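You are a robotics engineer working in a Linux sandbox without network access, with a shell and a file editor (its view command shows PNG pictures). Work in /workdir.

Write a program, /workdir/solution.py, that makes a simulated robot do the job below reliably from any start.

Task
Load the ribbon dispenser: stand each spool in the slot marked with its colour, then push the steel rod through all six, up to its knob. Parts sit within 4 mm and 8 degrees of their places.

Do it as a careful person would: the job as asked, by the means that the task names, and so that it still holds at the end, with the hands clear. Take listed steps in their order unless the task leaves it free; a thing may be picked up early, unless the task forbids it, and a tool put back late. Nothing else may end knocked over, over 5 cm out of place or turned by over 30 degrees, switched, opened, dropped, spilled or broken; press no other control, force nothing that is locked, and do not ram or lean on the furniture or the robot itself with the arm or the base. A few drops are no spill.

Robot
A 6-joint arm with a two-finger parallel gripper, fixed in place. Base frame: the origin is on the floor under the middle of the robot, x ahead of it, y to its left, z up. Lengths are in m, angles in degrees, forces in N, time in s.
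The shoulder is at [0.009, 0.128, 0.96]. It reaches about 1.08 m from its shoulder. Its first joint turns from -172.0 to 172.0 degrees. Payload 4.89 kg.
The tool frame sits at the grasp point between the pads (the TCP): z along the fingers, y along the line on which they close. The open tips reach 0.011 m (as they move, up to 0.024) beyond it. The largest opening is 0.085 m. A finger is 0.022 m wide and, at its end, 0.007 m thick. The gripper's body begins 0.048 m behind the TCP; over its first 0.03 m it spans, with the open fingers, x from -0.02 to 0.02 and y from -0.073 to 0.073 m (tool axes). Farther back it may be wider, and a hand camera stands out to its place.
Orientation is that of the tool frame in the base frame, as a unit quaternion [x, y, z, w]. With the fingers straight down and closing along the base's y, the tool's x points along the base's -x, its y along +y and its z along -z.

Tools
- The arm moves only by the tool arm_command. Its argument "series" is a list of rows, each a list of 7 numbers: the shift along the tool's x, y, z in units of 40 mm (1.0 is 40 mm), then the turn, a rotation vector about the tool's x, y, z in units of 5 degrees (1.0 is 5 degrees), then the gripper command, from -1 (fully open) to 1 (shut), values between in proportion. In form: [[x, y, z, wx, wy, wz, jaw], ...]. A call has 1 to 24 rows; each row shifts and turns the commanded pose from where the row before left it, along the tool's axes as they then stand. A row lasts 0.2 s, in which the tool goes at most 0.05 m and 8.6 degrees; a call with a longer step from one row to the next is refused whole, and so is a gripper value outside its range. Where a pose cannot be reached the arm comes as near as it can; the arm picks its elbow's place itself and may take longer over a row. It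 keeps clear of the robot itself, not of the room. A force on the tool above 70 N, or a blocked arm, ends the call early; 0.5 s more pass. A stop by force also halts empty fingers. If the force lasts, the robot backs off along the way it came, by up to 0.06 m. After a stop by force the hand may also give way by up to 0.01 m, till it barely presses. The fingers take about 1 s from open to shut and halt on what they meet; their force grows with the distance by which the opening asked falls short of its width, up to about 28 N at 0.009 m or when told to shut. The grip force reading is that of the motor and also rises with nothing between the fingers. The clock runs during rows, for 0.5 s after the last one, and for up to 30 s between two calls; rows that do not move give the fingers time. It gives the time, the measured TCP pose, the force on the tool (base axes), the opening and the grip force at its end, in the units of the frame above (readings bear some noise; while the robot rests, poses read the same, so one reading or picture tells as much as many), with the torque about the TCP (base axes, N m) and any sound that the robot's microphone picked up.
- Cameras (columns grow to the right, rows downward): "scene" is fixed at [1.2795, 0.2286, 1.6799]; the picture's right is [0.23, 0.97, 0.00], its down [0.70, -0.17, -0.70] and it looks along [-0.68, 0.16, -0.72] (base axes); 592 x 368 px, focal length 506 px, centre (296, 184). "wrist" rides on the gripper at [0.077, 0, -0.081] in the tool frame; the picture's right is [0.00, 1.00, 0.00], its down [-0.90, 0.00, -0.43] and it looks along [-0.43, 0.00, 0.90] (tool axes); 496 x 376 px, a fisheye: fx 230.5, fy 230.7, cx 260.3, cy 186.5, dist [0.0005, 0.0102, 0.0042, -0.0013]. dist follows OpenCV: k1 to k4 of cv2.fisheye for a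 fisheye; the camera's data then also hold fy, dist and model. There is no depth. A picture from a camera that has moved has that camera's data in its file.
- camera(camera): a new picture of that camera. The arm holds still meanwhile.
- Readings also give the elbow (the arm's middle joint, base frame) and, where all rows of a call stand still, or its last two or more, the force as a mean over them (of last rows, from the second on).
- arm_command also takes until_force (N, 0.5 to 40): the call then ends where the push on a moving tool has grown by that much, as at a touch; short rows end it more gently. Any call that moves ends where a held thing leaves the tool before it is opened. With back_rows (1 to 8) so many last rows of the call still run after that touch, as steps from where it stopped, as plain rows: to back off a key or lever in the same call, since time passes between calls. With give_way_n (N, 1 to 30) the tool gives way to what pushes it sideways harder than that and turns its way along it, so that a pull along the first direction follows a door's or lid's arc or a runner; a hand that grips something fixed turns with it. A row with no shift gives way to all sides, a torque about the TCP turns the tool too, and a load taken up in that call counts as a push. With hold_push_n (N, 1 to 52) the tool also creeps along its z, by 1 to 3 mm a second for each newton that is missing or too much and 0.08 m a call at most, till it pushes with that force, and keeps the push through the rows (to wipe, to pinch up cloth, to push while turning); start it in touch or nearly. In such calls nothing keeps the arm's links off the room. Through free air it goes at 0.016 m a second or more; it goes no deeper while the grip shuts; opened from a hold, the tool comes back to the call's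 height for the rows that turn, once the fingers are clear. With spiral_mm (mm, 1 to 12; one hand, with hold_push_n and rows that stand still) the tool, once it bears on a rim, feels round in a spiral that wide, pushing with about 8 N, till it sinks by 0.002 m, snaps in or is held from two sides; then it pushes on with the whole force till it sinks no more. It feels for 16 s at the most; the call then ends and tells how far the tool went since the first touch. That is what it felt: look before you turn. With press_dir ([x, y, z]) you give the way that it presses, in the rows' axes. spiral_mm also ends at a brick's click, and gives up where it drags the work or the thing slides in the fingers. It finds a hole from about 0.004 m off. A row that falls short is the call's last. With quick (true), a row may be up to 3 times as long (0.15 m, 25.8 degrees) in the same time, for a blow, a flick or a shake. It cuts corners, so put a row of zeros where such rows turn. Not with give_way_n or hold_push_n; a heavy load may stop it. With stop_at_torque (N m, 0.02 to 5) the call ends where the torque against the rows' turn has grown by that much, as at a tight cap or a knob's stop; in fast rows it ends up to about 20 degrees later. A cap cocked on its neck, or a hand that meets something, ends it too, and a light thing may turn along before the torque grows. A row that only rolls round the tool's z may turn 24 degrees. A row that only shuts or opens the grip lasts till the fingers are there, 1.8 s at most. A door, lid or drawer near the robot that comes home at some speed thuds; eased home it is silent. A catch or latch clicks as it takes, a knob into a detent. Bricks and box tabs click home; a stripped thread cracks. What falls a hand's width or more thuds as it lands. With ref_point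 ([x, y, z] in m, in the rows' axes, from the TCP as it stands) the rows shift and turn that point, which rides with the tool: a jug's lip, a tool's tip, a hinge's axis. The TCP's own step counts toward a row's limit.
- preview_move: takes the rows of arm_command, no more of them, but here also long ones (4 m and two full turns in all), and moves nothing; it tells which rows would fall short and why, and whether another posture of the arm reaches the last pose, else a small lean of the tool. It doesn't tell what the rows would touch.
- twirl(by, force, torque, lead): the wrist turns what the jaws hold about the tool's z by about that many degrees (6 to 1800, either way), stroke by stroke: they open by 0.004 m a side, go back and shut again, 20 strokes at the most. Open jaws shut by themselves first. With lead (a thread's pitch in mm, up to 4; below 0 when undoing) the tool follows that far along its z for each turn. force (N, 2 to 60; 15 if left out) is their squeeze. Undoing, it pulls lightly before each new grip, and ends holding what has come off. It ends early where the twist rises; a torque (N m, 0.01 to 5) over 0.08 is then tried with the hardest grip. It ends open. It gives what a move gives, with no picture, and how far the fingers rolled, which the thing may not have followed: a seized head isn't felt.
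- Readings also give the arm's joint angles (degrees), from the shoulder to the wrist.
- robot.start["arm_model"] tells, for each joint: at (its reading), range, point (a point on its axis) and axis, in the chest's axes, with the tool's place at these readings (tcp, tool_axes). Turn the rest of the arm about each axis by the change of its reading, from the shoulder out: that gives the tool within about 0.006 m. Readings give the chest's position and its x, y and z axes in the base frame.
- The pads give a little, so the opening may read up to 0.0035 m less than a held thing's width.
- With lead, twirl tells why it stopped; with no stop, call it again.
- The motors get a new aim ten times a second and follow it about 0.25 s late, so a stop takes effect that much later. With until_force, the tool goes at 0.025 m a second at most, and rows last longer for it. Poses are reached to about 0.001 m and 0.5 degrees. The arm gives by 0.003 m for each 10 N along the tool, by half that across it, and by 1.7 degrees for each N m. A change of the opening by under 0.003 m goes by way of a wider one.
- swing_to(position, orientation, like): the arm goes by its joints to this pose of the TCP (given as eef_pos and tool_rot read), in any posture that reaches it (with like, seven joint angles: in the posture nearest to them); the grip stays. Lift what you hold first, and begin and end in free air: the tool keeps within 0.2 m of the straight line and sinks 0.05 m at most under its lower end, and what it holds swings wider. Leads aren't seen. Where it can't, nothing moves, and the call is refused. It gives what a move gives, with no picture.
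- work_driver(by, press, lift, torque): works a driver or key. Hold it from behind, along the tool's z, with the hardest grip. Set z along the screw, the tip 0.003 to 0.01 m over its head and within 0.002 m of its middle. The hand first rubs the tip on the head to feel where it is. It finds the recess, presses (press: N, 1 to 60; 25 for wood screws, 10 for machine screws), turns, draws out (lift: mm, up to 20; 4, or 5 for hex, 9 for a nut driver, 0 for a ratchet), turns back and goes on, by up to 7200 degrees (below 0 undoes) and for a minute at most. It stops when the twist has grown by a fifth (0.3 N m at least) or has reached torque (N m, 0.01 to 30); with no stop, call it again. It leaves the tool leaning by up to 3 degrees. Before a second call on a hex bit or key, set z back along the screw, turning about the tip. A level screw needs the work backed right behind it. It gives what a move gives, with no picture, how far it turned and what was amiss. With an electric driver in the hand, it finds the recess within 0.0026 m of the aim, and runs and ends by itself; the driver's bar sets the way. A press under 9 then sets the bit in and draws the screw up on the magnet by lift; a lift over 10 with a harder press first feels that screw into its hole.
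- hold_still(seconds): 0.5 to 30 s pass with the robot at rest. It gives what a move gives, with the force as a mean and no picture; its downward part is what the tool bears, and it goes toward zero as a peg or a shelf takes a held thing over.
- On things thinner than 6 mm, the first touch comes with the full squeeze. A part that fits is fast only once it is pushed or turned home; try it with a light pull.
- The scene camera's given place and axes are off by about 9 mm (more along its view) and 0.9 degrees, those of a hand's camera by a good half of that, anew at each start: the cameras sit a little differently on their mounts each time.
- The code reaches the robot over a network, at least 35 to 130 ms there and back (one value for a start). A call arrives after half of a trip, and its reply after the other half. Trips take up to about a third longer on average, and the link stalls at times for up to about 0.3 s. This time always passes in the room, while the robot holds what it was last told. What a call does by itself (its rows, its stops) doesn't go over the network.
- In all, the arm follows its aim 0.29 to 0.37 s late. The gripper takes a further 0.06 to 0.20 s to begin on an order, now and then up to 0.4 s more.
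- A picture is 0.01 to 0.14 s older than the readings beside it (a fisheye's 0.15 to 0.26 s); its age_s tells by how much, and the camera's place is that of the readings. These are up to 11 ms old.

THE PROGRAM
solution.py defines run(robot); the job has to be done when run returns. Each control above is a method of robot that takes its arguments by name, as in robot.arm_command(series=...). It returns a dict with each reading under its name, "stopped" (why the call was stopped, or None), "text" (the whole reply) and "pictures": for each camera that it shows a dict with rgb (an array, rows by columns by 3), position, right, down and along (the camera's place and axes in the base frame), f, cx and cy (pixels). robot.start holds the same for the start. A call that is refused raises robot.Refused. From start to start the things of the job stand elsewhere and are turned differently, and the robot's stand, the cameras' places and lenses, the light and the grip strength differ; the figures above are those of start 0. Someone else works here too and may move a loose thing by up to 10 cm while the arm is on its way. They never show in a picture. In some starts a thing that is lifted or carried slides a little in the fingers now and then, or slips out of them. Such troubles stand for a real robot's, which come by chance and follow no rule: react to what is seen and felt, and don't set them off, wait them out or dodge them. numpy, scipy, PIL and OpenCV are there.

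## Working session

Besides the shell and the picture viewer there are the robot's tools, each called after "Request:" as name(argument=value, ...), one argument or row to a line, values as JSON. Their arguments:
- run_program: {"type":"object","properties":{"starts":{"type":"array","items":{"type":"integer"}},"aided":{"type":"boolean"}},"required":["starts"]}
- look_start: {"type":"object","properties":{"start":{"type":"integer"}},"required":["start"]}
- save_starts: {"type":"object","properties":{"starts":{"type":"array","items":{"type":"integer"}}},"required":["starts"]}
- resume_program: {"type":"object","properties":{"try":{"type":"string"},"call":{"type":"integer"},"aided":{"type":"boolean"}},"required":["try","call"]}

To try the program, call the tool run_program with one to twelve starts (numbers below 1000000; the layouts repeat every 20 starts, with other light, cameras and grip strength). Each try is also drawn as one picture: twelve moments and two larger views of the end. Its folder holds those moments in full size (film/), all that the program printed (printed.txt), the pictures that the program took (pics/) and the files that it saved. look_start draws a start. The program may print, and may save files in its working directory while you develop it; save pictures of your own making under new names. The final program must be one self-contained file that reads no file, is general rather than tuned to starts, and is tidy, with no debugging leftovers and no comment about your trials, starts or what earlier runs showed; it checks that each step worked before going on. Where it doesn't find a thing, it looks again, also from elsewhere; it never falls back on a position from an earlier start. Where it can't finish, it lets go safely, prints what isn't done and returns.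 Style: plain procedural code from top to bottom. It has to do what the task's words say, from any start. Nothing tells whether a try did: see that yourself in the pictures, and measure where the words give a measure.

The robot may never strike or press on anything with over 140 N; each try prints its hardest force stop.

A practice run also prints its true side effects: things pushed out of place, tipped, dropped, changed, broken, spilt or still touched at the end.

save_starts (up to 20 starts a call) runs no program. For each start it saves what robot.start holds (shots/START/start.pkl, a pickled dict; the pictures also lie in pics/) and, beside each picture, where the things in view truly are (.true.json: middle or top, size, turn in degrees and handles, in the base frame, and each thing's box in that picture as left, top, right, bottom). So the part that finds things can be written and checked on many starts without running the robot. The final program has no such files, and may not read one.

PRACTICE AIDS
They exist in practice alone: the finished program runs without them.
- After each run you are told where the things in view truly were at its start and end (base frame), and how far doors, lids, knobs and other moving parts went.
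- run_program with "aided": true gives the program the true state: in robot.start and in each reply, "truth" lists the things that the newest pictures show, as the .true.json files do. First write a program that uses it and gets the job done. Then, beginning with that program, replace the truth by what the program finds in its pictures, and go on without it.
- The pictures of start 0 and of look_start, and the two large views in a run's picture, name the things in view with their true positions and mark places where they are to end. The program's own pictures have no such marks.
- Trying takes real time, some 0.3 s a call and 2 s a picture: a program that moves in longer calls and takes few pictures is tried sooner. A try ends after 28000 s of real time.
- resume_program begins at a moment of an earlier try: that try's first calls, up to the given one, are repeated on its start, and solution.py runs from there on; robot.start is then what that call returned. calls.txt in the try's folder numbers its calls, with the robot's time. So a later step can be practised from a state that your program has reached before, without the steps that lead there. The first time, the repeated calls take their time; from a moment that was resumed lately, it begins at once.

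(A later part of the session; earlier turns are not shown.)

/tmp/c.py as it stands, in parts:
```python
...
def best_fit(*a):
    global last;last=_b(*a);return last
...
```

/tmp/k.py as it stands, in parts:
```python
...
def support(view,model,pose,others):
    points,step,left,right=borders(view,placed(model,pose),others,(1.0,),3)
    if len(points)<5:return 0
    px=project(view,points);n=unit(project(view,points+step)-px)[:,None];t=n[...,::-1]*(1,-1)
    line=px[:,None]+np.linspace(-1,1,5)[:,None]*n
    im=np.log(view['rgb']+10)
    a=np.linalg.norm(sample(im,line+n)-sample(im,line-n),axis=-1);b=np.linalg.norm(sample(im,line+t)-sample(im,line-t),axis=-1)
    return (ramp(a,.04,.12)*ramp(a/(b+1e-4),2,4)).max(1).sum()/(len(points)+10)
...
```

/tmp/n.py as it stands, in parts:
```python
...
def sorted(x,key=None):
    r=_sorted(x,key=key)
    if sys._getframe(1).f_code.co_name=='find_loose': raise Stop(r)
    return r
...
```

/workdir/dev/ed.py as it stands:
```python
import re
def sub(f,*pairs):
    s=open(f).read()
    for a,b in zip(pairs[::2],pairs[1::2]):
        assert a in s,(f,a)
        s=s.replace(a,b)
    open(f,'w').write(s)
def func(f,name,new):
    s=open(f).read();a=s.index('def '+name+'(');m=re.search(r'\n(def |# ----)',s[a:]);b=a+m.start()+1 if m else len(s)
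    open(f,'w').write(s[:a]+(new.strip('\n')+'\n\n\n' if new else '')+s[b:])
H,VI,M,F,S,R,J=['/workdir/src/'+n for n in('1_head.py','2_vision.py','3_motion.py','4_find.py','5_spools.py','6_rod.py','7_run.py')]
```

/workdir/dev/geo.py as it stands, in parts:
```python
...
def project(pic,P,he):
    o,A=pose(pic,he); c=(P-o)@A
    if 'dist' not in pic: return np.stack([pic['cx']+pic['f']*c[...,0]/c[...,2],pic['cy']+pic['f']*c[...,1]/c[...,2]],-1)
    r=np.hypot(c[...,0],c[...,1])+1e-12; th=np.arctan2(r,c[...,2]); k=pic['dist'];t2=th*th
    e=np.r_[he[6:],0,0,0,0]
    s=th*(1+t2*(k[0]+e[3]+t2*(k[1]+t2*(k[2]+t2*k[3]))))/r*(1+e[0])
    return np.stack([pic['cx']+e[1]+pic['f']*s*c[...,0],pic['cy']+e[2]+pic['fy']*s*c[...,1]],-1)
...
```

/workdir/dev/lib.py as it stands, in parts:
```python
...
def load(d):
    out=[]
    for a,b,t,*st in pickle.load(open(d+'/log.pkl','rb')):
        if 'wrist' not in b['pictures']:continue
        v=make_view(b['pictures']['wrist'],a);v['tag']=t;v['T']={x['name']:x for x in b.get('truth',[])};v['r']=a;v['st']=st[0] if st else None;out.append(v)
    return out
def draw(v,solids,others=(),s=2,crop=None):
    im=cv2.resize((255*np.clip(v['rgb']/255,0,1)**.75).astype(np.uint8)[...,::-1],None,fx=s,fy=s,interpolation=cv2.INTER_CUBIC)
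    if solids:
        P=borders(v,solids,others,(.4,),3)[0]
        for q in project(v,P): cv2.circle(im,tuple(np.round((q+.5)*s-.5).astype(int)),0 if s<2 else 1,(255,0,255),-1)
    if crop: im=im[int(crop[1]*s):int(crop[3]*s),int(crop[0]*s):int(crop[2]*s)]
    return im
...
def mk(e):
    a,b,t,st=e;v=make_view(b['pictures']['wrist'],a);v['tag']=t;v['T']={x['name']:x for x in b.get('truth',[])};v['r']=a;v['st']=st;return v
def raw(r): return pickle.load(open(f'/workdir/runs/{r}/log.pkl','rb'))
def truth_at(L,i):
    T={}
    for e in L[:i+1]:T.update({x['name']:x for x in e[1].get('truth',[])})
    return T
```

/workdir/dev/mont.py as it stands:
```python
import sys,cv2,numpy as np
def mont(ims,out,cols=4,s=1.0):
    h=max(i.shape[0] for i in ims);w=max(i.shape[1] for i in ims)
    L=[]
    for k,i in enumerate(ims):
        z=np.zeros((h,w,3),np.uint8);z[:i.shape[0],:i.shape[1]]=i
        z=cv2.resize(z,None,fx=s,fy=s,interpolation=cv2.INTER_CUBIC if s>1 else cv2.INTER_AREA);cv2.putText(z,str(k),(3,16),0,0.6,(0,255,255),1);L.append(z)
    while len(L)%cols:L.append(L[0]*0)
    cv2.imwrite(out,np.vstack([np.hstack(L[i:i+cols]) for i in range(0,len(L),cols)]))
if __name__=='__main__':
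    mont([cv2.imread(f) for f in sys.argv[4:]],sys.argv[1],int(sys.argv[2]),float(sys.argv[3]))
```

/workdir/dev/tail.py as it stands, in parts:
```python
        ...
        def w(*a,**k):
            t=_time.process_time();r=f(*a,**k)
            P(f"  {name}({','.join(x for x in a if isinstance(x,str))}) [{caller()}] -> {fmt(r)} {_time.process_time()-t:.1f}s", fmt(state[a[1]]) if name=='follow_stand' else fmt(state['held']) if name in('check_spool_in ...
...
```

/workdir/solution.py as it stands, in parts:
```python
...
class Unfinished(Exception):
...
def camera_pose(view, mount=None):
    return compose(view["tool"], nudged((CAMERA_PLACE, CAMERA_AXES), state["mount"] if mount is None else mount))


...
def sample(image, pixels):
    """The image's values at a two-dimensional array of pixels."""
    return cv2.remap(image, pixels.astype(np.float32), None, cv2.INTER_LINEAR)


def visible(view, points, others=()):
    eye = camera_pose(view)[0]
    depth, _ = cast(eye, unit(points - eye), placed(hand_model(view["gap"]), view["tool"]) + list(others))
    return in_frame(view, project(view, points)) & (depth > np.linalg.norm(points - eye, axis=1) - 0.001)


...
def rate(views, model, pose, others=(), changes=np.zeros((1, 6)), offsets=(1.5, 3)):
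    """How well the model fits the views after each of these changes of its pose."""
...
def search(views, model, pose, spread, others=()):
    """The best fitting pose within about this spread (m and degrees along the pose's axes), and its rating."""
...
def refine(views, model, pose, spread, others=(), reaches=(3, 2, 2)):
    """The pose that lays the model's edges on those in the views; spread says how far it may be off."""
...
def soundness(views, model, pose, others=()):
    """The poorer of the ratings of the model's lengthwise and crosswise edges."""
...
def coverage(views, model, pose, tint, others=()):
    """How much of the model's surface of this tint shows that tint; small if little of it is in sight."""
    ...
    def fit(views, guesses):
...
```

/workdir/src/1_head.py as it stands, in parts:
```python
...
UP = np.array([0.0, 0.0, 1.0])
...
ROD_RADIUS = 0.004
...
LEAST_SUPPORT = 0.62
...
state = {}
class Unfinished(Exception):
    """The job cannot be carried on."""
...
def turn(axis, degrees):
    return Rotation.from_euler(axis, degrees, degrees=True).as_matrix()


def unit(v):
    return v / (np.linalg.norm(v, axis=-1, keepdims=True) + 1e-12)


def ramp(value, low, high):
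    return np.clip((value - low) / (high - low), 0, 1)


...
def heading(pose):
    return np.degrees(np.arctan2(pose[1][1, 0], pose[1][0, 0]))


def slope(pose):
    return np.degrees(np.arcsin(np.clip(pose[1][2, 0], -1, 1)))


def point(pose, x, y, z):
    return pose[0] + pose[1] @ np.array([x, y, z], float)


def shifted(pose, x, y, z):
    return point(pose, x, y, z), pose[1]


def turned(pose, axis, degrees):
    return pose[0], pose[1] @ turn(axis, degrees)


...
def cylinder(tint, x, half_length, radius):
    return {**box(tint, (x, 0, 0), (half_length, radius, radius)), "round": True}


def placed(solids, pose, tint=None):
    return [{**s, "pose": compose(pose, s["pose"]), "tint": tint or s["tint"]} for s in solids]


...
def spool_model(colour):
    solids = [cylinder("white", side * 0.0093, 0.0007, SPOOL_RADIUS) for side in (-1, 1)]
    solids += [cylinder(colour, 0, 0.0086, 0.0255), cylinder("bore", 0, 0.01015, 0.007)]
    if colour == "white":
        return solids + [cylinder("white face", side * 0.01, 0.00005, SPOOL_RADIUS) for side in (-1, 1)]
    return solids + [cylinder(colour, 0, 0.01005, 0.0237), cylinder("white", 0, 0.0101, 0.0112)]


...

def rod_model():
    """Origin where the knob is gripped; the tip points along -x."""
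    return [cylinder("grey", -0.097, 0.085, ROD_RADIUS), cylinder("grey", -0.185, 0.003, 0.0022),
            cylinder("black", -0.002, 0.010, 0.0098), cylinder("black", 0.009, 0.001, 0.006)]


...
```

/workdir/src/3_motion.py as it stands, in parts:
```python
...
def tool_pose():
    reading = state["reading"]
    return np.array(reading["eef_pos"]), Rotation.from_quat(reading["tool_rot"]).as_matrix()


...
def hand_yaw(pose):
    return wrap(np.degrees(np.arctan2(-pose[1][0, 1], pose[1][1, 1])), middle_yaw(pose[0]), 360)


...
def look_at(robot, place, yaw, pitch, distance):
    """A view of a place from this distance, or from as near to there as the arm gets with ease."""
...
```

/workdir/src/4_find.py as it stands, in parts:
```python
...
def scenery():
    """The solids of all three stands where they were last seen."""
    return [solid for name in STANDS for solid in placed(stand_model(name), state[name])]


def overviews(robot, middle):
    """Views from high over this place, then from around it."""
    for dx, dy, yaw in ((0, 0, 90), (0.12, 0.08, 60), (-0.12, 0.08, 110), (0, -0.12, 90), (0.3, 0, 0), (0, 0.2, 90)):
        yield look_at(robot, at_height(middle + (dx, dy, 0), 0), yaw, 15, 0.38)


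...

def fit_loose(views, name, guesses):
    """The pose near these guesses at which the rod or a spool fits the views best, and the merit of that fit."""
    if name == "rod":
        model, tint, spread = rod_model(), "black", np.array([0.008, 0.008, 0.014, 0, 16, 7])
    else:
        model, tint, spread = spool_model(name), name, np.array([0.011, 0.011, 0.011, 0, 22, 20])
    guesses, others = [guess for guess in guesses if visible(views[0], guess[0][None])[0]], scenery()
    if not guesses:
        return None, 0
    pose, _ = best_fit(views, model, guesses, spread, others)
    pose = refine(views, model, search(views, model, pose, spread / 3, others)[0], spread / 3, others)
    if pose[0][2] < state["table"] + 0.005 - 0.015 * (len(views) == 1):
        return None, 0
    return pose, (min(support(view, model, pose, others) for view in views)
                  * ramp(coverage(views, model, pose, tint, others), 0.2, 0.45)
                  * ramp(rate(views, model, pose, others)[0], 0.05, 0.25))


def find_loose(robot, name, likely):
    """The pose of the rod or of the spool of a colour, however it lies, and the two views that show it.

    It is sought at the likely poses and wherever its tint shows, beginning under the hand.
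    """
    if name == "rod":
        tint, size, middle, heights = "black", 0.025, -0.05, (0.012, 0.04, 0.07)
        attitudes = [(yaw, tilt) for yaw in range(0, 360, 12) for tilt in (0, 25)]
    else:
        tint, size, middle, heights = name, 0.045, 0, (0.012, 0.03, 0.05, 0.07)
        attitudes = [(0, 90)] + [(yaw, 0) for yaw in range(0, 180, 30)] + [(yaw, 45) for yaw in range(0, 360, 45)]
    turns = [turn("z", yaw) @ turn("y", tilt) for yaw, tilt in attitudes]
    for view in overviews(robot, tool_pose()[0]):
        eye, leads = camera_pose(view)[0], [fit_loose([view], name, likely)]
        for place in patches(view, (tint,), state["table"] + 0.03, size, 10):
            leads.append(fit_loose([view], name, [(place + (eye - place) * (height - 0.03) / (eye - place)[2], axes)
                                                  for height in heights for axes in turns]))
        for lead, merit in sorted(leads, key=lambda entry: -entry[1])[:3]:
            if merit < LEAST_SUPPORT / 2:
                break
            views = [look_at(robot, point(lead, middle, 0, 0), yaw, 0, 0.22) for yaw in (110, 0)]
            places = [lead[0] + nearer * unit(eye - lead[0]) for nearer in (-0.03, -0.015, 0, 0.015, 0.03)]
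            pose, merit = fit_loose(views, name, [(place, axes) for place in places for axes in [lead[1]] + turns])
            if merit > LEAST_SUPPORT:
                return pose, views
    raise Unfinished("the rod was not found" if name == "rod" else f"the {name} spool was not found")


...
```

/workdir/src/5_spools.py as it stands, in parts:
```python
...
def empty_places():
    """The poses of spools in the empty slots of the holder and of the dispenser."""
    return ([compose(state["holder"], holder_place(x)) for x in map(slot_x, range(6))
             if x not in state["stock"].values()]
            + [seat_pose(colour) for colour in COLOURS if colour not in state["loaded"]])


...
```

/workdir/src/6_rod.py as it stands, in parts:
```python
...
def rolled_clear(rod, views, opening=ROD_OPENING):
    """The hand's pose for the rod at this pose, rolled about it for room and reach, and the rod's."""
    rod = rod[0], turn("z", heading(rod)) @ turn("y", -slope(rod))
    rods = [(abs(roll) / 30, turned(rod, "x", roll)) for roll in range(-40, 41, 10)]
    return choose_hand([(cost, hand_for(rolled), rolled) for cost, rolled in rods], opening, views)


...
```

```bash
cd /workdir && cp -r src /tmp/src_before_bars && cat > /tmp/e2.py <<'E'
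exec(open('/workdir/dev/ed.py').read())
func(VI,'patches','''
def level_grid(view, height, cell):
    """A grid of places at this height around the camera, their pixels, and which of them are in sight."""
    line = np.arange(-0.55, 0.55, cell)
    eye = camera_pose(view)[0]
    grid = np.stack(np.broadcast_arrays(eye[0] + line[:, None], eye[1] + line, height), -1)
    return grid, project(view, grid), visible(view, grid.reshape(-1, 3)).reshape(grid.shape[:2])


def patches(view, tints, height, size, count):
    """The places at this height where the view shows the clearest patches of these tints and about this size."""
    cell = 0.004
    grid, pixels, seen = level_grid(view, height, cell)
    shown = sum(sample(view["maps"][tint], pixels) for tint in tints) * seen
    disc = cv2.getStructuringElement(cv2.MORPH_ELLIPSE, (int(1.6 * size / cell) | 1,) * 2)
    wide = cv2.morphologyEx(cv2.dilate(shown, np.ones((3, 3))), cv2.MORPH_OPEN, disc)
    blurs = [cv2.GaussianBlur(np.maximum(shown - wide, 0), (0, 0), k * size / cell) for k in (0.4, 1.0)]
    on_table = ramp(cv2.blur(sample(view["maps"]["table"], pixels), (55, 55)), 0.05, 0.2)
    strength = (blurs[0] - 0.8 * blurs[1]) * on_table
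    peaks = (strength == cv2.dilate(strength, np.ones((7, 7)))) & (strength > 0.015)
    return grid[peaks][np.argsort(-strength[peaks])][:count]


def bars(view, height, count):
    """The poses at this height where the view shows the clearest grey bars of about the rod's width and length."""
    cell = 0.002
    grid, pixels, seen = level_grid(view, height, cell)
    plan = np.dstack([sample(np.log(view["rgb"] + 10), pixels), sample(view["maps"]["grey"], pixels) * seen])
    middle, found, distinct = grid.mean((0, 1)), [], []
    for yaw in range(0, 180, 2):
        places = middle + (grid - middle) @ turn("z", yaw).T
        image = sample(plan, (places - grid[0, 0])[..., 1::-1] / cell)
        ridge = ((image - np.roll(image, 2, 1)) * (image - np.roll(image, -2, 1)))[..., :3].sum(-1)
        shown = cv2.dilate(ramp(ridge, 0.002, 0.02) * image[..., 3], np.ones((1, 2)))
        strength = cv2.blur(shown, (1, 81)) - 0.8 * cv2.blur(shown, (3, 181))
        found.append((strength.max(), places.reshape(-1, 3)[strength.argmax()], turn("z", yaw)))
    for _, place, axes in sorted(found, key=lambda entry: -entry[0]):
        if all(np.linalg.norm((place - other[0]) @ axes / (0.06, 0.008, 1)) > 1 for other in distinct):
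            distinct.append((place, axes))
    return distinct[:count]
''')
func(F,'fit_loose','''
def lookalikes(name, view, pose):
    """Poses of the rod or a spool at various heights and attitudes that the view would show where it shows this one."""
    ray = unit(pose[0] - camera_pose(view)[0])
    if name == "rod":
        level = unit(pose[1][:, 0] - ray * pose[1][2, 0] / ray[2])
        attitudes = [upright(unit(level + dip * ray)) for dip in (-0.35, 0, 0.45)]
    else:
        attitudes = [turn("z", yaw) @ turn("y", tilt) for tilt, yaws in
                     ((90, [0]), (0, range(0, 180, 30)), (45, range(0, 360, 45))) for yaw in yaws]
    return [(pose[0] + ray * (state["table"] + height - pose[0][2]) / ray[2], axes)
            for height in (0.012, 0.03, 0.05, 0.07) for axes in [pose[1]] + attitudes]


def hints(name, view):
    """Groups of poses that the rod or the spool of a colour may have: one for each likely spot of the view."""
    if name == "rod":
        return [[guess for end in (0, 180) for x in (0.06, 0.078, 0.096)
                 for guess in lookalikes(name, view, shifted(turned(bar, "z", end), x, 0, 0))]
                for bar in bars(view, state["table"] + 0.02, 8)]
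    return [lookalikes(name, view, (place, np.eye(3)))
            for place in patches(view, (name,), state["table"] + 0.03, 0.045, 10)]


def fit_loose(name, views, guesses):
    """The pose near these guesses at which the rod or a spool fits the views best, and the merit of that fit."""
    if name == "rod":
        model, tint, spread = rod_model(), "grey", np.array([0.01, 0.005, 0.012, 0, 12, 3])
    else:
        model, tint, spread = spool_model(name), name, np.array([0.011, 0.011, 0.011, 0, 22, 20])
    guesses, others = [guess for guess in guesses if visible(views[0], guess[0][None])[0]], scenery()
    if not guesses:
        return None, 0
    pose, _ = best_fit(views, model, guesses, spread, others)
    pose = refine(views, model, search(views, model, pose, spread / 3, others)[0], spread / 3, others)
    if pose[0][2] < state["table"] + 0.005 - 0.015 * (len(views) == 1):
        return None, 0
    return pose, (min(support(view, model, pose, others) for view in views)
                  * ramp(coverage(views, model, pose, tint, others), 0.2, 0.45)
                  * ramp(rate(views, model, pose, others)[0], 0.05, 0.25))
''')
func(F,'find_loose','''
def find_loose(robot, name, likely):
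    """The pose of the rod or of the spool of a colour, however it lies, and the two views that show it.

    It is sought at the likely poses and wherever something like it shows, beginning under the hand.
    """
    for view in overviews(robot, tool_pose()[0]):
        leads = [fit_loose(name, [view], guesses) for guesses in [likely] + hints(name, view)]
        for lead, merit in sorted(leads, key=lambda entry: -entry[1])[:3]:
            if merit < LEAST_SUPPORT / 2:
                break
            views = [look_at(robot, point(lead, -0.05 * (name == "rod"), 0, 0), yaw, 0, 0.22) for yaw in (110, 0)]
            pose, merit = fit_loose(name, views, [lead] + lookalikes(name, view, lead))
            if merit > LEAST_SUPPORT:
                return pose, views
    raise Unfinished("the rod was not found" if name == "rod" else f"the {name} spool was not found")
''')
sub(H,'''def point(pose, x, y, z):''','''def upright(direction):
    """The axes with x along this direction and y level."""
    side = unit(np.cross(UP, direction))
    return np.c_[direction, side, np.cross(direction, side)]


def point(pose, x, y, z):''')
sub(R,'rod = rod[0], turn("z", heading(rod)) @ turn("y", -slope(rod))','rod = rod[0], upright(rod[1][:, 0])')
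E
python /tmp/e2.py
cat > /tmp/t7.py <<'E'
exec(open('/workdir/dev/lib.py').read())
from multiprocessing import Pool
D=pickle.load(open('/tmp/rodset2.pkl','rb'))
seen={};J=[]
for k,(r,i,e,p) in enumerate(D):
    if 'overv' in e[2]:
        key=(r,tuple(np.round(p[0],2)));seen[key]=seen.get(key,0)+1
        if seen[key]<=(4 if abs(slope(p))>10 else 1): J.append(k)
def desc(V,q,p):
    o=scenery();m=rod_model()
    ok=np.linalg.norm(project(V[0],np.array([q[0],point(q,-.18,0,0)]))-project(V[0],np.array([p[0],point(p,-.18,0,0)])),axis=1)
    return f"{'*' if ok[0]<5 and ok[1]<20 else ''}({min(support(v,m,q,o) for v in V):.2f} r{rate(V,m,q,o)[0]:.2f} s{soundness(V,m,q,o):.2f} k{min(support(v,m[2:3],q,o+placed(m[:1],q,'hidden')) for v in V):.2f})"
def job(k):
    r,i,e,p=D[k];state.update(e[3]);v=mk(e);t=time.process_time()
    leads=sorted([fit_loose('rod',[v],g) for g in hints('rod',v)],key=lambda e:-e[1])[:3]
    t=time.process_time()-t
    return r,i,round(slope(p)),*[f'{m:.2f}'+desc([v],q,p) for q,m in leads if q],round(t)
with Pool(2) as p:
    for o in p.imap(job,J): print(*o,flush=True)
E
OMP_NUM_THREADS=1 python /tmp/t7.py
```

```text
012_start4 32 0 0.66*(0.66 r0.74 s0.68 k0.38) 0.59(0.59 r0.51 s0.00 k0.12) 0.53(0.53 r0.36 s0.13 k0.34) 15
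013_start3 37 1 0.67*(0.67 r0.71 s0.62 k0.43) 0.61(0.61 r0.45 s0.00 k0.16) 0.47(0.47 r0.27 s0.19 k0.28) 16
013_start3 63 -24 0.66(0.66 r0.67 s0.42 k0.00) 0.44(0.44 r0.44 s0.00 k0.05) 0.34(0.42 r0.21 s0.11 k0.08) 16
013_start4 29 0 0.67(0.67 r0.25 s0.25 k0.24) 0.66*(0.66 r0.74 s0.66 k0.39) 0.65(0.65 r0.32 s0.18 k0.23) 19
013_start7 29 2 0.67*(0.67 r0.57 s0.53 k0.35) 0.63(0.63 r0.45 s0.39 k0.03) 0.59(0.59 r0.41 s0.04 k0.14) 20
015_start7 0 2 0.66*(0.66 r0.54 s0.53 k0.37) 0.59(0.59 r0.35 s0.36 k0.00) 0.55(0.55 r0.39 s0.00 k0.19) 20
015_start7 9 3 0.73*(0.73 r0.57 s0.49 k0.30) 0.51(0.51 r0.31 s0.24 k0.04) 0.48(0.48 r0.25 s0.19 k0.20) 19
017_start35 39 0 0.70*(0.70 r0.72 s0.65 k0.44) 0.69(0.69 r0.64 s0.10 k0.22) 0.62(0.63 r0.59 s0.60 k0.57) 20
018_start23 40 2 0.77*(0.77 r0.71 s0.63 k0.56) 0.67(0.67 r0.45 s0.38 k0.07) 0.63(0.63 r0.27 s0.25 k0.19) 20
018_start23 49 3 0.74(0.74 r0.70 s0.45 k0.22) 0.73*(0.73 r0.70 s0.49 k0.37) 0.61(0.61 r0.31 s0.22 k0.30) 18
018_start23 55 3 0.72*(0.72 r0.73 s0.55 k0.43) 0.64(0.64 r0.67 s0.44 k0.03) 0.59(0.59 r0.33 s0.15 k0.27) 17
018_start23 61 2 0.76*(0.76 r0.75 s0.57 k0.49) 0.55(0.55 r0.48 s0.10 k0.13) 0.55(0.55 r0.27 s0.19 k0.01) 18
018_start29 59 5 0.77(0.77 r0.68 s0.45 k0.60) 0.57(0.57 r0.39 s0.23 k0.06) 0.49(0.49 r0.31 s0.24 k0.16) 19
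018_start36 37 0 0.76*(0.76 r0.76 s0.72 k0.50) 0.64(0.64 r0.81 s0.42 k0.31) 0.53(0.53 r0.41 s0.00 k0.19) 20
019_start33 36 -33 0.62(0.62 r0.60 s0.22 k0.02) 0.58(0.58 r0.38 s0.30 k0.20) 0.58(0.58 r0.25 s0.22 k0.26) 20
019_start33 39 -33 0.70(0.70 r0.64 s0.54 k0.00) 0.60(0.60 r0.66 s0.47 k0.09) 0.52(0.52 r0.41 s0.29 k0.17) 16
019_start33 46 -33 0.63*(0.63 r0.61 s0.46 k0.35) 0.62(0.62 r0.33 s0.00 k0.23) 0.62(0.62 r0.47 s0.42 k0.14) 19
019_start33 53 -33 0.70(0.70 r0.65 s0.66 k0.00) 0.63(0.63 r0.37 s0.21 k0.19) 0.46(0.46 r0.48 s0.11 k0.03) 18
019_start40 44 20 0.47(0.47 r0.38 s0.29 k0.27) 0.40(0.40 r0.32 s0.26 k0.07) 0.39(0.39 r0.31 s0.25 k0.13) 17
019_start40 51 20 0.76*(0.76 r0.74 s0.65 k0.46) 0.62(0.62 r0.29 s0.30 k0.20) 0.49(0.49 r0.43 s0.21 k0.05) 17
019_start40 54 20 0.72(0.72 r0.47 s0.25 k0.00) 0.68(0.68 r0.33 s0.19 k0.01) 0.63(0.63 r0.36 s0.13 k0.07) 16
019_start44 44 2 0.79(0.79 r0.53 s0.51 k0.05) 0.73(0.73 r0.71 s0.42 k0.38) 0.70*(0.70 r0.71 s0.51 k0.40) 19
019_start48 46 3 0.69(0.69 r0.29 s0.19 k0.03) 0.66(0.66 r0.42 s0.17 k0.28) 0.43(0.43 r0.54 s0.50 k0.08) 19
019_start48 55 -1 0.68(0.68 r0.52 s0.20 k0.18) 0.63(0.63 r0.47 s0.00 k0.11) 0.45(0.45 r0.29 s0.28 k0.27) 20
028_start213 30 -3 0.46(0.46 r0.32 s0.20 k0.35) 0.42(0.42 r0.31 s0.15 k0.17) 0.39(0.39 r0.33 s0.15 k0.15) 19
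028_start231 36 -23 0.67(0.67 r0.68 s0.13 k0.07) 0.64(0.64 r0.65 s0.39 k0.30) 0.58(0.58 r0.35 s0.26 k0.14) 18
028_start231 39 -23 0.12(0.19 r0.18 s0.08 k0.01) 0.03(0.08 r0.13 s0.01 k0.00) 0.00(0.13 r0.05 s0.01 k0.14) 15
028_start231 46 -23 0.64(0.64 r0.41 s0.32 k0.25) 0.64(0.64 r0.72 s0.37 k0.01) 0.63(0.63 r0.29 s0.11 k0.18) 17
028_start231 53 -23 0.72(0.72 r0.61 s0.40 k0.00) 0.69(0.69 r0.60 s0.43 k0.00) 0.57(0.57 r0.65 s0.41 k0.22) 19
030_start268 30 0 0.70*(0.70 r0.72 s0.70 k0.54) 0.55(0.55 r0.62 s0.46 k0.23) 0.36(0.36 r0.30 s0.03 k0.00) 17
```

```bash
cd /workdir && cat > /tmp/t8.py <<'E'
exec(open('/workdir/dev/lib.py').read())
D=pickle.load(open('/tmp/rodset2.pkl','rb'))
seen={};ims=[]
for k,(r,i,e,p) in enumerate(D):
    key=(r,);
    state.update(e[3]);v=mk(e)
    if not visible(v,p[0][None])[0]: continue
    seen[key]=seen.get(key,0)+1
    if seen[key]>(8 if abs(slope(p))>10 else 1): continue
    q=project(v,p[0][None])[0]
    c=cv2.getRectSubPix(v['rgb'].astype(np.float32),(40,40),tuple(q)); b=cv2.getRectSubPix(v['maps']['black'],(40,40),tuple(q))
    im=np.hstack([np.clip(c,0,255)[...,::-1],np.dstack([b*255]*3)]).astype(np.uint8)
    ims.append(im)
mont(ims,'/tmp/m.png',6,3)
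E
OMP_NUM_THREADS=1 python /tmp/t8.py
```

```text
(no output)
```

View /tmp/m.png

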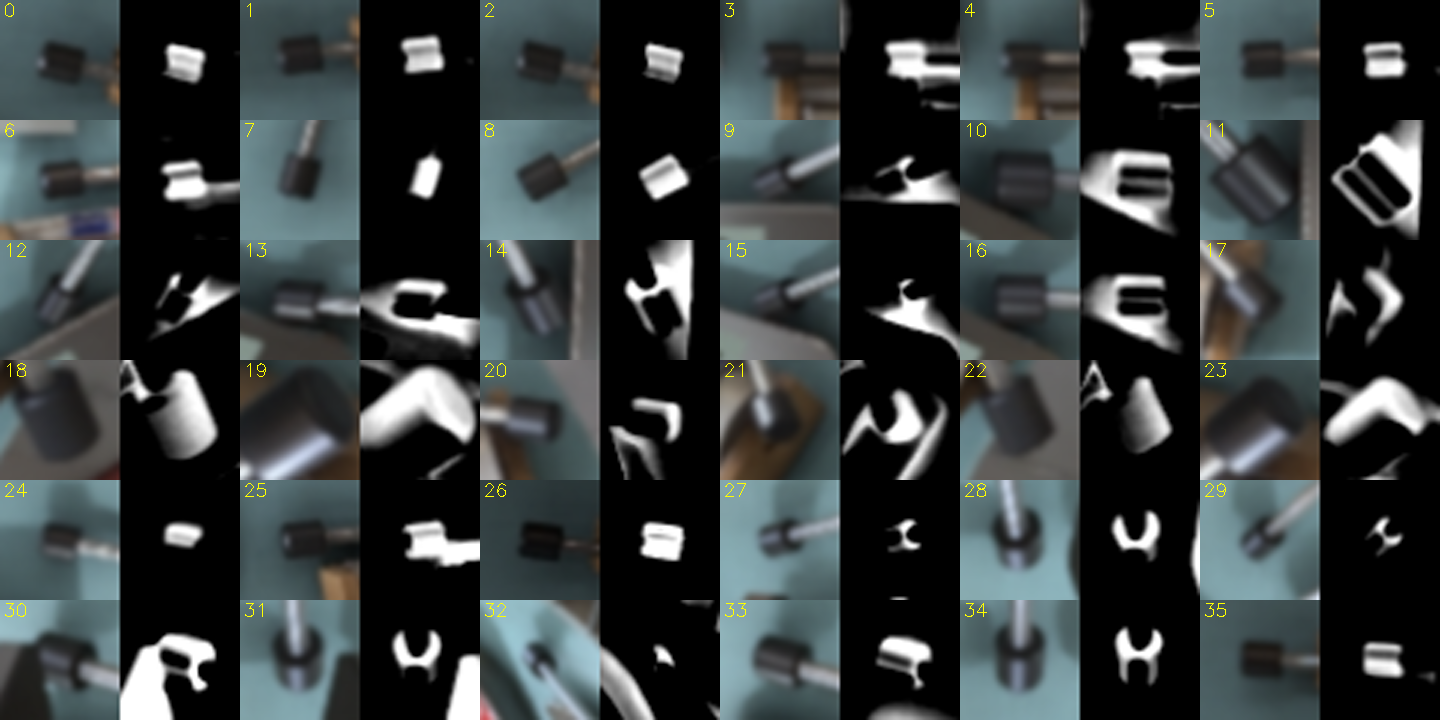

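```bash
cd /workdir && cat > /tmp/e3.py <<'E'
exec(open('/workdir/dev/ed.py').read())
sub(F,'''        return [[guess for end in (0, 180) for x in (0.06, 0.078, 0.096)
                 for guess in lookalikes(name, view, shifted(turned(bar, "z", end), x, 0, 0))]
                for bar in bars(view, state["table"] + 0.02, 8)]
''','''        ends = [shifted(turned(bar, "z", end), 0.085, 0, 0)
                for bar in bars(view, state["table"] + 0.02, 10) for end in (0, 180)]
        knobs = [search([view], knob_model(), end, np.array([0.04, 0.003, 0, 0, 0, 0])) for end in ends]
        return [lookalikes(name, view, knob) for knob, _ in sorted(knobs, key=lambda entry: -entry[1])[:8]]
''','''visible(views[0], guess[0][None])[0]], scenery()''','''visible(views[0], guess[0][None])[0]], scenery()''',
'''rod_model(), "grey", np.array([0.01, 0.005, 0.012, 0, 12, 3])''','''rod_model(), "black", np.array([0.006, 0.005, 0.012, 0, 12, 4])''')
sub(H,'''def rod_model():
    """Origin where the knob is gripped; the tip points along -x."""
    return [cylinder("grey", -0.097, 0.085, ROD_RADIUS), cylinder("grey", -0.185, 0.003, 0.0022),
            cylinder("black", -0.002, 0.010, 0.0098), cylinder("black", 0.009, 0.001, 0.006)]
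''','''def knob_model():
    return [cylinder("black", -0.002, 0.010, 0.0098), cylinder("black", 0.009, 0.001, 0.006)]


def rod_model():
    """Origin where the knob is gripped; the tip points along -x."""
    return [cylinder("grey", -0.097, 0.085, ROD_RADIUS), cylinder("grey", -0.185, 0.003, 0.0022)] + knob_model()
''')
E
python /tmp/e3.py
cat > /tmp/t7.py <<'E'
exec(open('/workdir/dev/lib.py').read())
from multiprocessing import Pool
D=pickle.load(open('/tmp/rodset2.pkl','rb'))
seen={};J=[]
for k,(r,i,e,p) in enumerate(D):
    if 'overv' in e[2]:
        key=(r,tuple(np.round(p[0],2)));seen[key]=seen.get(key,0)+1
        if seen[key]<=(4 if abs(slope(p))>10 else 1): J.append(k)
def good(V,q,p):
    ok=np.linalg.norm(project(V[0],np.array([q[0],point(q,-.18,0,0)]))-project(V[0],np.array([p[0],point(p,-.18,0,0)])),axis=1)
    return ok[0]<6 and ok[1]<35
def desc(V,q,p):
    o=scenery();m=rod_model()
    return f"{'*' if good(V,q,p) else ''}({min(support(v,m,q,o) for v in V):.2f} r{rate(V,m,q,o)[0]:.2f} c{coverage(V,m,q,'black',o):.2f} k{rate(V,knob_model(),q,o)[0]:.2f})".replace('0.','.')
def job(k):
    r,i,e,p=D[k];state.update(e[3]);v=mk(e);t=time.process_time()
    leads=sorted([fit_loose('rod',[v],g) for g in hints('rod',v)],key=lambda e:-e[1])
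    t=time.process_time()-t
    return r,i,round(slope(p)),*[f'{n}:{m:.2f}'+desc([v],q,p) for n,(q,m) in enumerate(leads) if q and (n<2 or good([v],q,p))],round(t)
with Pool(2) as p:
    for o in p.imap(job,J): print(*o,flush=True)
E
OMP_NUM_THREADS=1 python /tmp/t7.py
```

```text
012_start4 32 0 0:0.66*(.66 r.74 c.74 k.59) 1:0.40(.40 r.32 c.68 k.39) 8
013_start3 37 1 0:0.64*(.64 r.69 c.70 k.55) 1:0.53(.53 r.28 c.88 k.28) 10
013_start3 63 -24 0:0.73*(.73 r.72 c.90 k.62) 1:0.54(.54 r.38 c.59 k.25) 10
013_start4 29 0 0:0.65*(.65 r.72 c.60 k.55) 1:0.60(.60 r.29 c.74 k.29) 12
013_start7 29 2 0:0.69*(.69 r.56 c.83 k.47) 1:0.30(.30 r.30 c.64 k.31) 12
015_start7 0 2 0:0.64*(.64 r.58 c.81 k.60) 1:0.20(.26 r.20 c.58 k.20) 13
015_start7 9 3 0:0.71*(.71 r.58 c.63 k.46) 1:0.46(.46 r.48 c.66 k.45) 12
017_start35 39 0 0:0.71*(.71 r.71 c.65 k.51) 1:0.70*(.70 r.72 c.65 k.56) 12
018_start23 40 2 0:0.74*(.74 r.72 c.73 k.57) 1:0.35(.35 r.62 c.64 k.33) 11
018_start23 49 3 0:0.73*(.73 r.69 c.62 k.46) 1:0.71(.71 r.29 c.47 k.21) 10
018_start23 55 3 0:0.72*(.72 r.73 c.50 k.45) 1:0.62(.62 r.32 c.76 k.34) 11
018_start23 61 2 0:0.74*(.74 r.74 c.52 k.49) 1:0.74(.74 r.30 c.69 k.34) 9
018_start29 59 5 0:0.78(.78 r.65 c.58 k.60) 1:0.00(.21 r.17 c.00 k.19) 9
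018_start36 37 0 0:0.76*(.76 r.76 c.75 k.61) 1:0.38(.38 r.31 c.58 k.32) 10
019_start33 36 -33 0:0.57(.58 r.25 c.66 k.23) 1:0.16*(.58 r.56 c.27 k.36) 10
019_start33 39 -33 0:0.08*(.59 r.54 c.23 k.36) 1:0.02(.23 r.24 c.22 k.26) 10
019_start33 46 -33 0:0.65(.65 r.42 c.49 k.23) 1:0.60(.60 r.58 c.57 k.60) 3:0.45*(.64 r.63 c.38 k.38) 11
019_start33 53 -33 0:0.67*(.75 r.60 c.42 k.33) 1:0.00(.16 r.17 c.01 k.25) 9
019_start40 44 20 0:0.72*(.74 r.68 c.44 k.54) 1:0.21(.21 r.32 c.74 k.31) 10
019_start40 51 20 0:0.35*(.78 r.74 c.31 k.57) 1:0.25(.36 r.21 c.42 k.20) 10
019_start40 54 20 0:0.30(.62 r.55 c.32 k.47) 1:0.26(.29 r.23 c.67 k.33) 9
019_start44 44 2 0:0.73*(.73 r.74 c.48 k.43) 1:0.72*(.72 r.71 c.47 k.46) 10
019_start48 46 3 0:0.35(.35 r.38 c.48 k.31) 1:0.00(.53 r.51 c.00 k.37) 11
019_start48 55 -1 0:0.74(.74 r.72 c.71 k.52) 1:0.41(.41 r.27 c.88 k.16) 11
028_start213 30 -3 0:0.56(.56 r.72 c.88 k.69) 1:0.00(.39 r.34 c.07 k.36) 11
028_start231 36 -23 0:0.20*(.75 r.63 c.27 k.37) 1:0.02(.31 r.29 c.22 k.21) 11
028_start231 39 -23 0:0.16*(.73 r.66 c.25 k.36) 1:0.00(.31 r.18 c.00 k.19) 11
028_start231 46 -23 0:0.65(.65 r.40 c.45 k.27) 1:0.44(.44 r.39 c.57 k.33) 11
028_start231 53 -23 0:0.24(.24 r.29 c.56 k.36) 1:0.23*(.74 r.61 c.28 k.39) 10
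030_start268 30 0 0:0.66*(.66 r.70 c.60 k.53) 1:0.26(.26 r.34 c.58 k.52) 10
```

```bash
cd /workdir && cat > /tmp/e4.py <<'E'
exec(open('/workdir/dev/ed.py').read())
func(F,'fit_loose','''
def fit_loose(name, views, guesses):
    """The pose near these guesses at which the rod or a spool fits the views best, and the merit of that fit."""
    if name == "rod":
        model, tint, spread = rod_model(), "black", np.array([0.008, 0.006, 0.012, 0, 12, 5])
        full_cover, full_rating = 0.2, 0.5
    else:
        model, tint, spread = spool_model(name), name, np.array([0.011, 0.011, 0.011, 0, 22, 20])
        full_cover, full_rating = 0.45, 0.25
    guesses, others = [guess for guess in guesses if visible(views[0], guess[0][None])[0]], scenery()
    if not guesses:
        return None, 0
    pose, _ = best_fit(views, model, guesses, spread, others)
    pose = refine(views, model, search(views, model, pose, spread / 3, others)[0], spread / 3, others)
    if pose[0][2] < state["table"] + 0.005 - 0.015 * (len(views) == 1):
        return None, 0
    return pose, (min(support(view, model, pose, others) for view in views)
                  * ramp(coverage(views, model, pose, tint, others), 0.45 * full_cover, full_cover)
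                  * ramp(rate(views, model, pose, others)[0], full_rating - 0.2, full_rating))
''')
E
python /tmp/e4.py
cat > /tmp/t9.py <<'E'
exec(open('/workdir/dev/lib.py').read())
from multiprocessing import Pool
D=pickle.load(open('/tmp/rodset2.pkl','rb'))
seen={};J=[]
for k,(r,i,e,p) in enumerate(D):
    if 'overv' in e[2]:
        key=(r,tuple(np.round(p[0],2)));seen[key]=seen.get(key,0)+1
        if seen[key]<=(4 if abs(slope(p))>10 else 1): J.append(k)
def job(k):
    r,i,e,p=D[k];state.update(e[3]);v=mk(e)
    leads=sorted([fit_loose('rod',[v],g) for g in hints('rod',v)],key=lambda e:-e[1])[:3]
    C=[(j,mk(f)) for r2,j,f,q in D if r2==r and q is p or (r2==r and np.allclose(q[0],p[0]))]
    C=[(j,w) for j,w in C if 'overv' not in w['tag']]
    pairs=[(a[1],b[1]) for a,b in zip(C,C[1:]) if b[0]==a[0]+1 and abs(hand_yaw(a[1]['tool'])-110)<25]
    out=[]
    for q,m in leads:
        if m<.31: break
        c=point(q,-.05,0,0)
        if not pairs: out.append(f'{m:.2f}:nopair');continue
        V=min(pairs,key=lambda V:sum(np.linalg.norm(project(w,c[None])[0]-w['centre']) for w in V))
        off=max(np.linalg.norm(project(w,c[None])[0]-w['centre']) for w in V)
        q2,m2=fit_loose('rod',list(V),[q]+lookalikes('rod',v,q))
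        out.append(f'| {m:.2f} d{np.linalg.norm(q[0]-p[0])*1000:.0f} off{off:.0f} -> {m2:.2f}'+(f' d{np.linalg.norm(q2[0]-p[0])*1000:.0f} a{np.degrees(np.arccos(min(1,q2[1][:,0]@p[1][:,0]))):.0f}' if q2 else ''))
    return r,i,round(slope(p)),*out
with Pool(2) as p:
    for o in p.imap(job,J): print(*o,flush=True)
E
OMP_NUM_THREADS=1 python /tmp/t9.py
```

```text
012_start4 32 0 | 0.66 d2 off4 -> 0.71 d0 a0
013_start3 37 1 | 0.64 d2 off5 -> 0.72 d1 a1
013_start3 63 -24 | 0.74 d9 off13 -> 0.81 d0 a0
013_start4 29 0 | 0.66 d12 off3 -> 0.76 d0 a0
013_start7 29 2 | 0.67 d2 off3 -> 0.76 d4 a1
015_start7 0 2 | 0.64 d1 off4 -> 0.77 d1 a0
015_start7 9 3 | 0.73 d2 off4 -> 0.82 d1 a0 | 0.43 d24 off100 -> 0.38 d3 a163
017_start35 39 0 | 0.70 d17 off11 -> 0.81 d0 a0 | 0.68 d5 off3 -> 0.81 d0 a0
018_start23 40 2 | 0.74 d2 off9 -> 0.78 d0 a0 | 0.41 d142 off141 -> 0.10 d147 a24
018_start23 49 3 | 0.73 d3 off10 -> 0.78 d0 a0
018_start23 55 3 | 0.73 d2 off8 -> 0.81 d1 a0 | 0.39 d95 off98 -> 0.28 d93 a51
018_start23 61 2 | 0.75 d1 off8 -> 0.80 d0 a0 | 0.43 d75 off73 -> 0.24 d79 a44
018_start29 59 5 | 0.80 d6 off10 -> 0.83 d1 a0
018_start36 37 0 | 0.76 d5 off8 -> 0.88 d0 a0
019_start33 36 -33 | 0.76 d31 off112 -> 0.67 d1 a0 | 0.58 d3 off138 -> 0.65 d2 a4
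019_start33 39 -33 | 0.68 d4 off137 -> 0.65 d2 a3
019_start33 46 -33 | 0.72 d9 off133 -> 0.65 d2 a4 | 0.61 d350 off49 -> 0.39 d346 a142 | 0.39 d191 off27 -> 0.00 d183 a115
019_start33 53 -33 | 0.73 d24 off135 -> 0.65 d2 a3
019_start40 44 20 | 0.71 d50 off10 -> 0.82 d0 a1
019_start40 51 20 | 0.81 d15 off28 -> 0.82 d0 a1 | 0.41 d58 off15 -> 0.00 d63 a31
019_start40 54 20 | 0.60 d61 off8 -> 0.83 d0 a1
019_start44 44 2 | 0.75 d1 off12 -> 0.80 d0 a0 | 0.74 d5 off15 -> 0.80 d0 a0
019_start48 46 3
019_start48 55 -1 | 0.74 d2 off17 -> 0.79 d4 a3 | 0.63 d88 off75 -> 0.35 d58 a4 | 0.41 d3 off96 -> 0.44 d5 a174
028_start213 30 -3 | 0.59 d18 off31 -> 0.68 d1 a10
028_start231 36 -23 | 0.77 d7 off34 -> 0.75 d1 a1
028_start231 39 -23 | 0.72 d22 off41 -> 0.80 d2 a1
028_start231 46 -23
028_start231 53 -23 | 0.73 d7 off35 -> 0.80 d2 a1
030_start268 30 0 | 0.69 d5 off3 -> 0.73 d1 a0
```

```bash
cd /workdir && cat > /tmp/t10.py <<'E'
exec(open('/workdir/dev/lib.py').read())
import os,re
from multiprocessing import Pool
J=[]
for d in sorted(glob.glob('/workdir/runs/*')):
    r=os.path.basename(d)
    if int(r[:3])<14 or not os.path.exists(d+'/out.txt'): continue
    pic=None
    for l in open(d+'/out.txt'):
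        m=re.match(r'PIC (\d+)',l)
        if m: pic=int(m.group(1))
        m=re.match(r'\s+find_loose\((\w+)\)',l)
        if m and m.group(1)!='rod': J.append((r,pic,m.group(1)))
def job(a):
    r,j,c=a;L=raw(r)
    i=max(k for k in range(j) if 'overv' in L[k][2])
    state.update(L[i][3]);v=mk(L[i]);V=[mk(L[j-1]),mk(L[j])]
    T=[t for n,t in truth_at(L,j).items() if n.startswith(c) and 'spool' in n]
    if not T: return r,j,c,'no truth'
    T=T[0]
    leads=sorted([fit_loose(c,[v],g) for g in [empty_places()]+hints(c,v)],key=lambda e:-e[1])[:3]
    out=[]
    for q,m in leads:
        if m<.31: break
        q2,m2=fit_loose(c,V,[q]+lookalikes(c,v,q))
        out.append(f'| {m:.2f} d{np.linalg.norm(q[0]-T["centre"])*1000:.0f} -> {m2:.2f}'+(f' d{np.linalg.norm(q2[0]-T["centre"])*1000:.0f} s{abs(slope(q2)):.0f}' if q2 else ''))
        if m2>.62: break
    return r,j,c,abs(90-T['tilt']),*out
print(len(J))
with Pool(2) as p:
    for o in p.imap(job,J): print(*o,flush=True)
E
OMP_NUM_THREADS=1 timeout 570 python /tmp/t10.py
```

```text
51
017_start23 11 white 0 | 0.80 d3 -> 0.81 d1 s1
017_start23 26 white 0 | 0.63 d316 -> 0.18 d344 s7 | 0.53 d16 -> 0.00 | 0.45 d23 -> 0.00
017_start23 39 white 0 | 0.69 d370 -> 0.00 | 0.60 d331 -> 0.07 d325 s66 | 0.53 d305 -> 0.00
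017_start23 42 white 0 | 0.81 d10 -> 0.00 | 0.58 d320 -> 0.33 d313 s3 | 0.50 d167 -> 0.00
017_start23 47 white 0 | 0.78 d8 -> 0.40 d14 s61 | 0.75 d262 -> 0.00 | 0.64 d550 -> 0.00
017_start23 50 white 0 | 0.85 d2 -> 0.77 d1 s0
017_start23 55 white 0 | 0.86 d355 -> 0.00 | 0.81 d2 -> 0.73 d1 s1
017_start23 80 white 90 | 0.57 d14 -> 0.92 d1 s89
017_start27 19 white 0 | 0.66 d559 -> 0.00 | 0.51 d3 -> 0.49 d5 s54 | 0.47 d280 -> 0.00
017_start27 31 white 0 | 0.65 d28 -> 0.39 d8 s63 | 0.57 d19 -> 0.35 d9 s67 | 0.54 d305 -> 0.00 d254 s46
017_start27 34 white 0 | 0.76 d1 -> 0.82 d1 s0
017_start27 51 white 0 | 0.80 d12 -> 0.24 d7 s50 | 0.50 d167 -> 0.00 | 0.50 d311 -> 0.00
017_start32 15 red 0 | 0.80 d3 -> 0.79 d1 s0
017_start32 18 red 0 | 0.83 d1 -> 0.79 d1 s0
017_start32 36 blue 0 | 0.66 d47 -> 0.84 d0 s0
017_start35 15 red 0 | 0.67 d1 -> 0.76 d1 s0
017_start35 24 green 0 | 0.72 d10 -> 0.78 d0 s0
017_start35 30 pink 0 | 0.85 d5 -> 0.75 d1 s0
017_start38 27 blue 0 | 0.82 d13 -> 0.84 d1 s0
018_start23 12 white 0 | 0.83 d2 -> 0.81 d0 s0
018_start23 16 red 90 | 0.89 d3 -> 0.88 d0 s90
018_start23 21 red 0 | 0.65 d2 -> 0.83 d1 s0
018_start29 12 white 0 | 0.84 d3 -> 0.81 d0 s0
018_start29 27 red 72 | 0.86 d24 -> 0.93 d0 s72
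018_start29 32 red 0 | 0.72 d6 -> 0.75 d1 s0
018_start29 35 red 56 | 0.88 d3 -> 0.92 d1 s56
018_start29 40 red 0 | 0.76 d3 -> 0.90 d0 s0
018_start33 13 white 0 | 0.68 d6 -> 0.77 d0 s1
018_start36 12 white 0 | 0.78 d7 -> 0.91 d0 s0
018_start36 18 red 0 | 0.80 d0 -> 0.90 d1 s1
019_start27 13 white 90 | 0.94 d9 -> 0.91 d1 s90
019_start27 16 white 90 | 0.94 d6 -> 0.89 d1 s90
019_start27 19 white 90 | 0.94 d5 -> 0.89 d1 s90
019_start27 22 white 90 | 0.94 d6 -> 0.89 d1 s90
019_start27 25 white 90 | 0.94 d5 -> 0.88 d1 s90
019_start27 28 white 90 | 0.92 d7 -> 0.89 d1 s90
019_start27 31 white 90 | 0.92 d6 -> 0.90 d1 s90
019_start27 34 white 90 | 0.92 d5 -> 0.89 d1 s90
019_start27 37 white 90 | 0.94 d5 -> 0.90 d1 s90
019_start33 14 white 0 | 0.82 d247 -> 0.00 | 0.67 d6 -> 0.77 d1 s1
019_start40 12 white 73 | 0.95 d5 -> 0.85 d1 s74
019_start40 17 white 90 | 0.94 d3 -> 0.85 d1 s89
019_start40 22 white 0 | 0.73 d5 -> 0.68 d1 s1
```

```bash
cd /workdir && cat > /tmp/t11.py <<'E'
exec(open('/workdir/dev/lib.py').read())
ims=[]
for r,j in (('017_start23',26),('017_start23',42),('017_start23',47),('017_start27',19),('017_start27',31),('017_start27',51)):
    L=raw(r);c='white'
    i=max(k for k in range(j) if 'overv' in L[k][2])
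    state.update(L[i][3]);v=mk(L[i]);V=[mk(L[j-1]),mk(L[j])]
    T=[t for n,t in truth_at(L,j).items() if n.startswith(c) and 'spool' in n][0]
    print(r,j,T['centre'],T['yaw'],T['tilt'],'stock',list(state['stock']),state['loaded'])
    for w in V:
        q=project(w,np.array([T['centre']]))[0]
        ims.append(cv2.getRectSubPix(draw(w,[],s=1),(200,200),tuple(q)))
mont(ims,'/tmp/m.png',6,1.2)
E
OMP_NUM_THREADS=1 python /tmp/t11.py
```

```text
017_start23 26 [0.66, 0.497, 0.736] -89.0 90 stock ['green', 'blue', 'red', 'pink', 'gold'] []
017_start23 42 [0.66, 0.497, 0.736] -89.0 90 stock ['green', 'blue', 'red', 'pink', 'gold'] []
017_start23 47 [0.66, 0.497, 0.736] -89.0 90 stock ['green', 'blue', 'red', 'pink', 'gold'] []
017_start27 19 [0.482, 0.538, 0.736] -77.0 90 stock ['green', 'blue', 'red', 'pink', 'gold'] []
017_start27 31 [0.483, 0.539, 0.736] -78.0 90 stock ['green', 'blue', 'red', 'pink', 'gold'] []
017_start27 51 [0.482, 0.539, 0.736] -77.0 90 stock ['green', 'blue', 'red', 'pink', 'gold'] []
```

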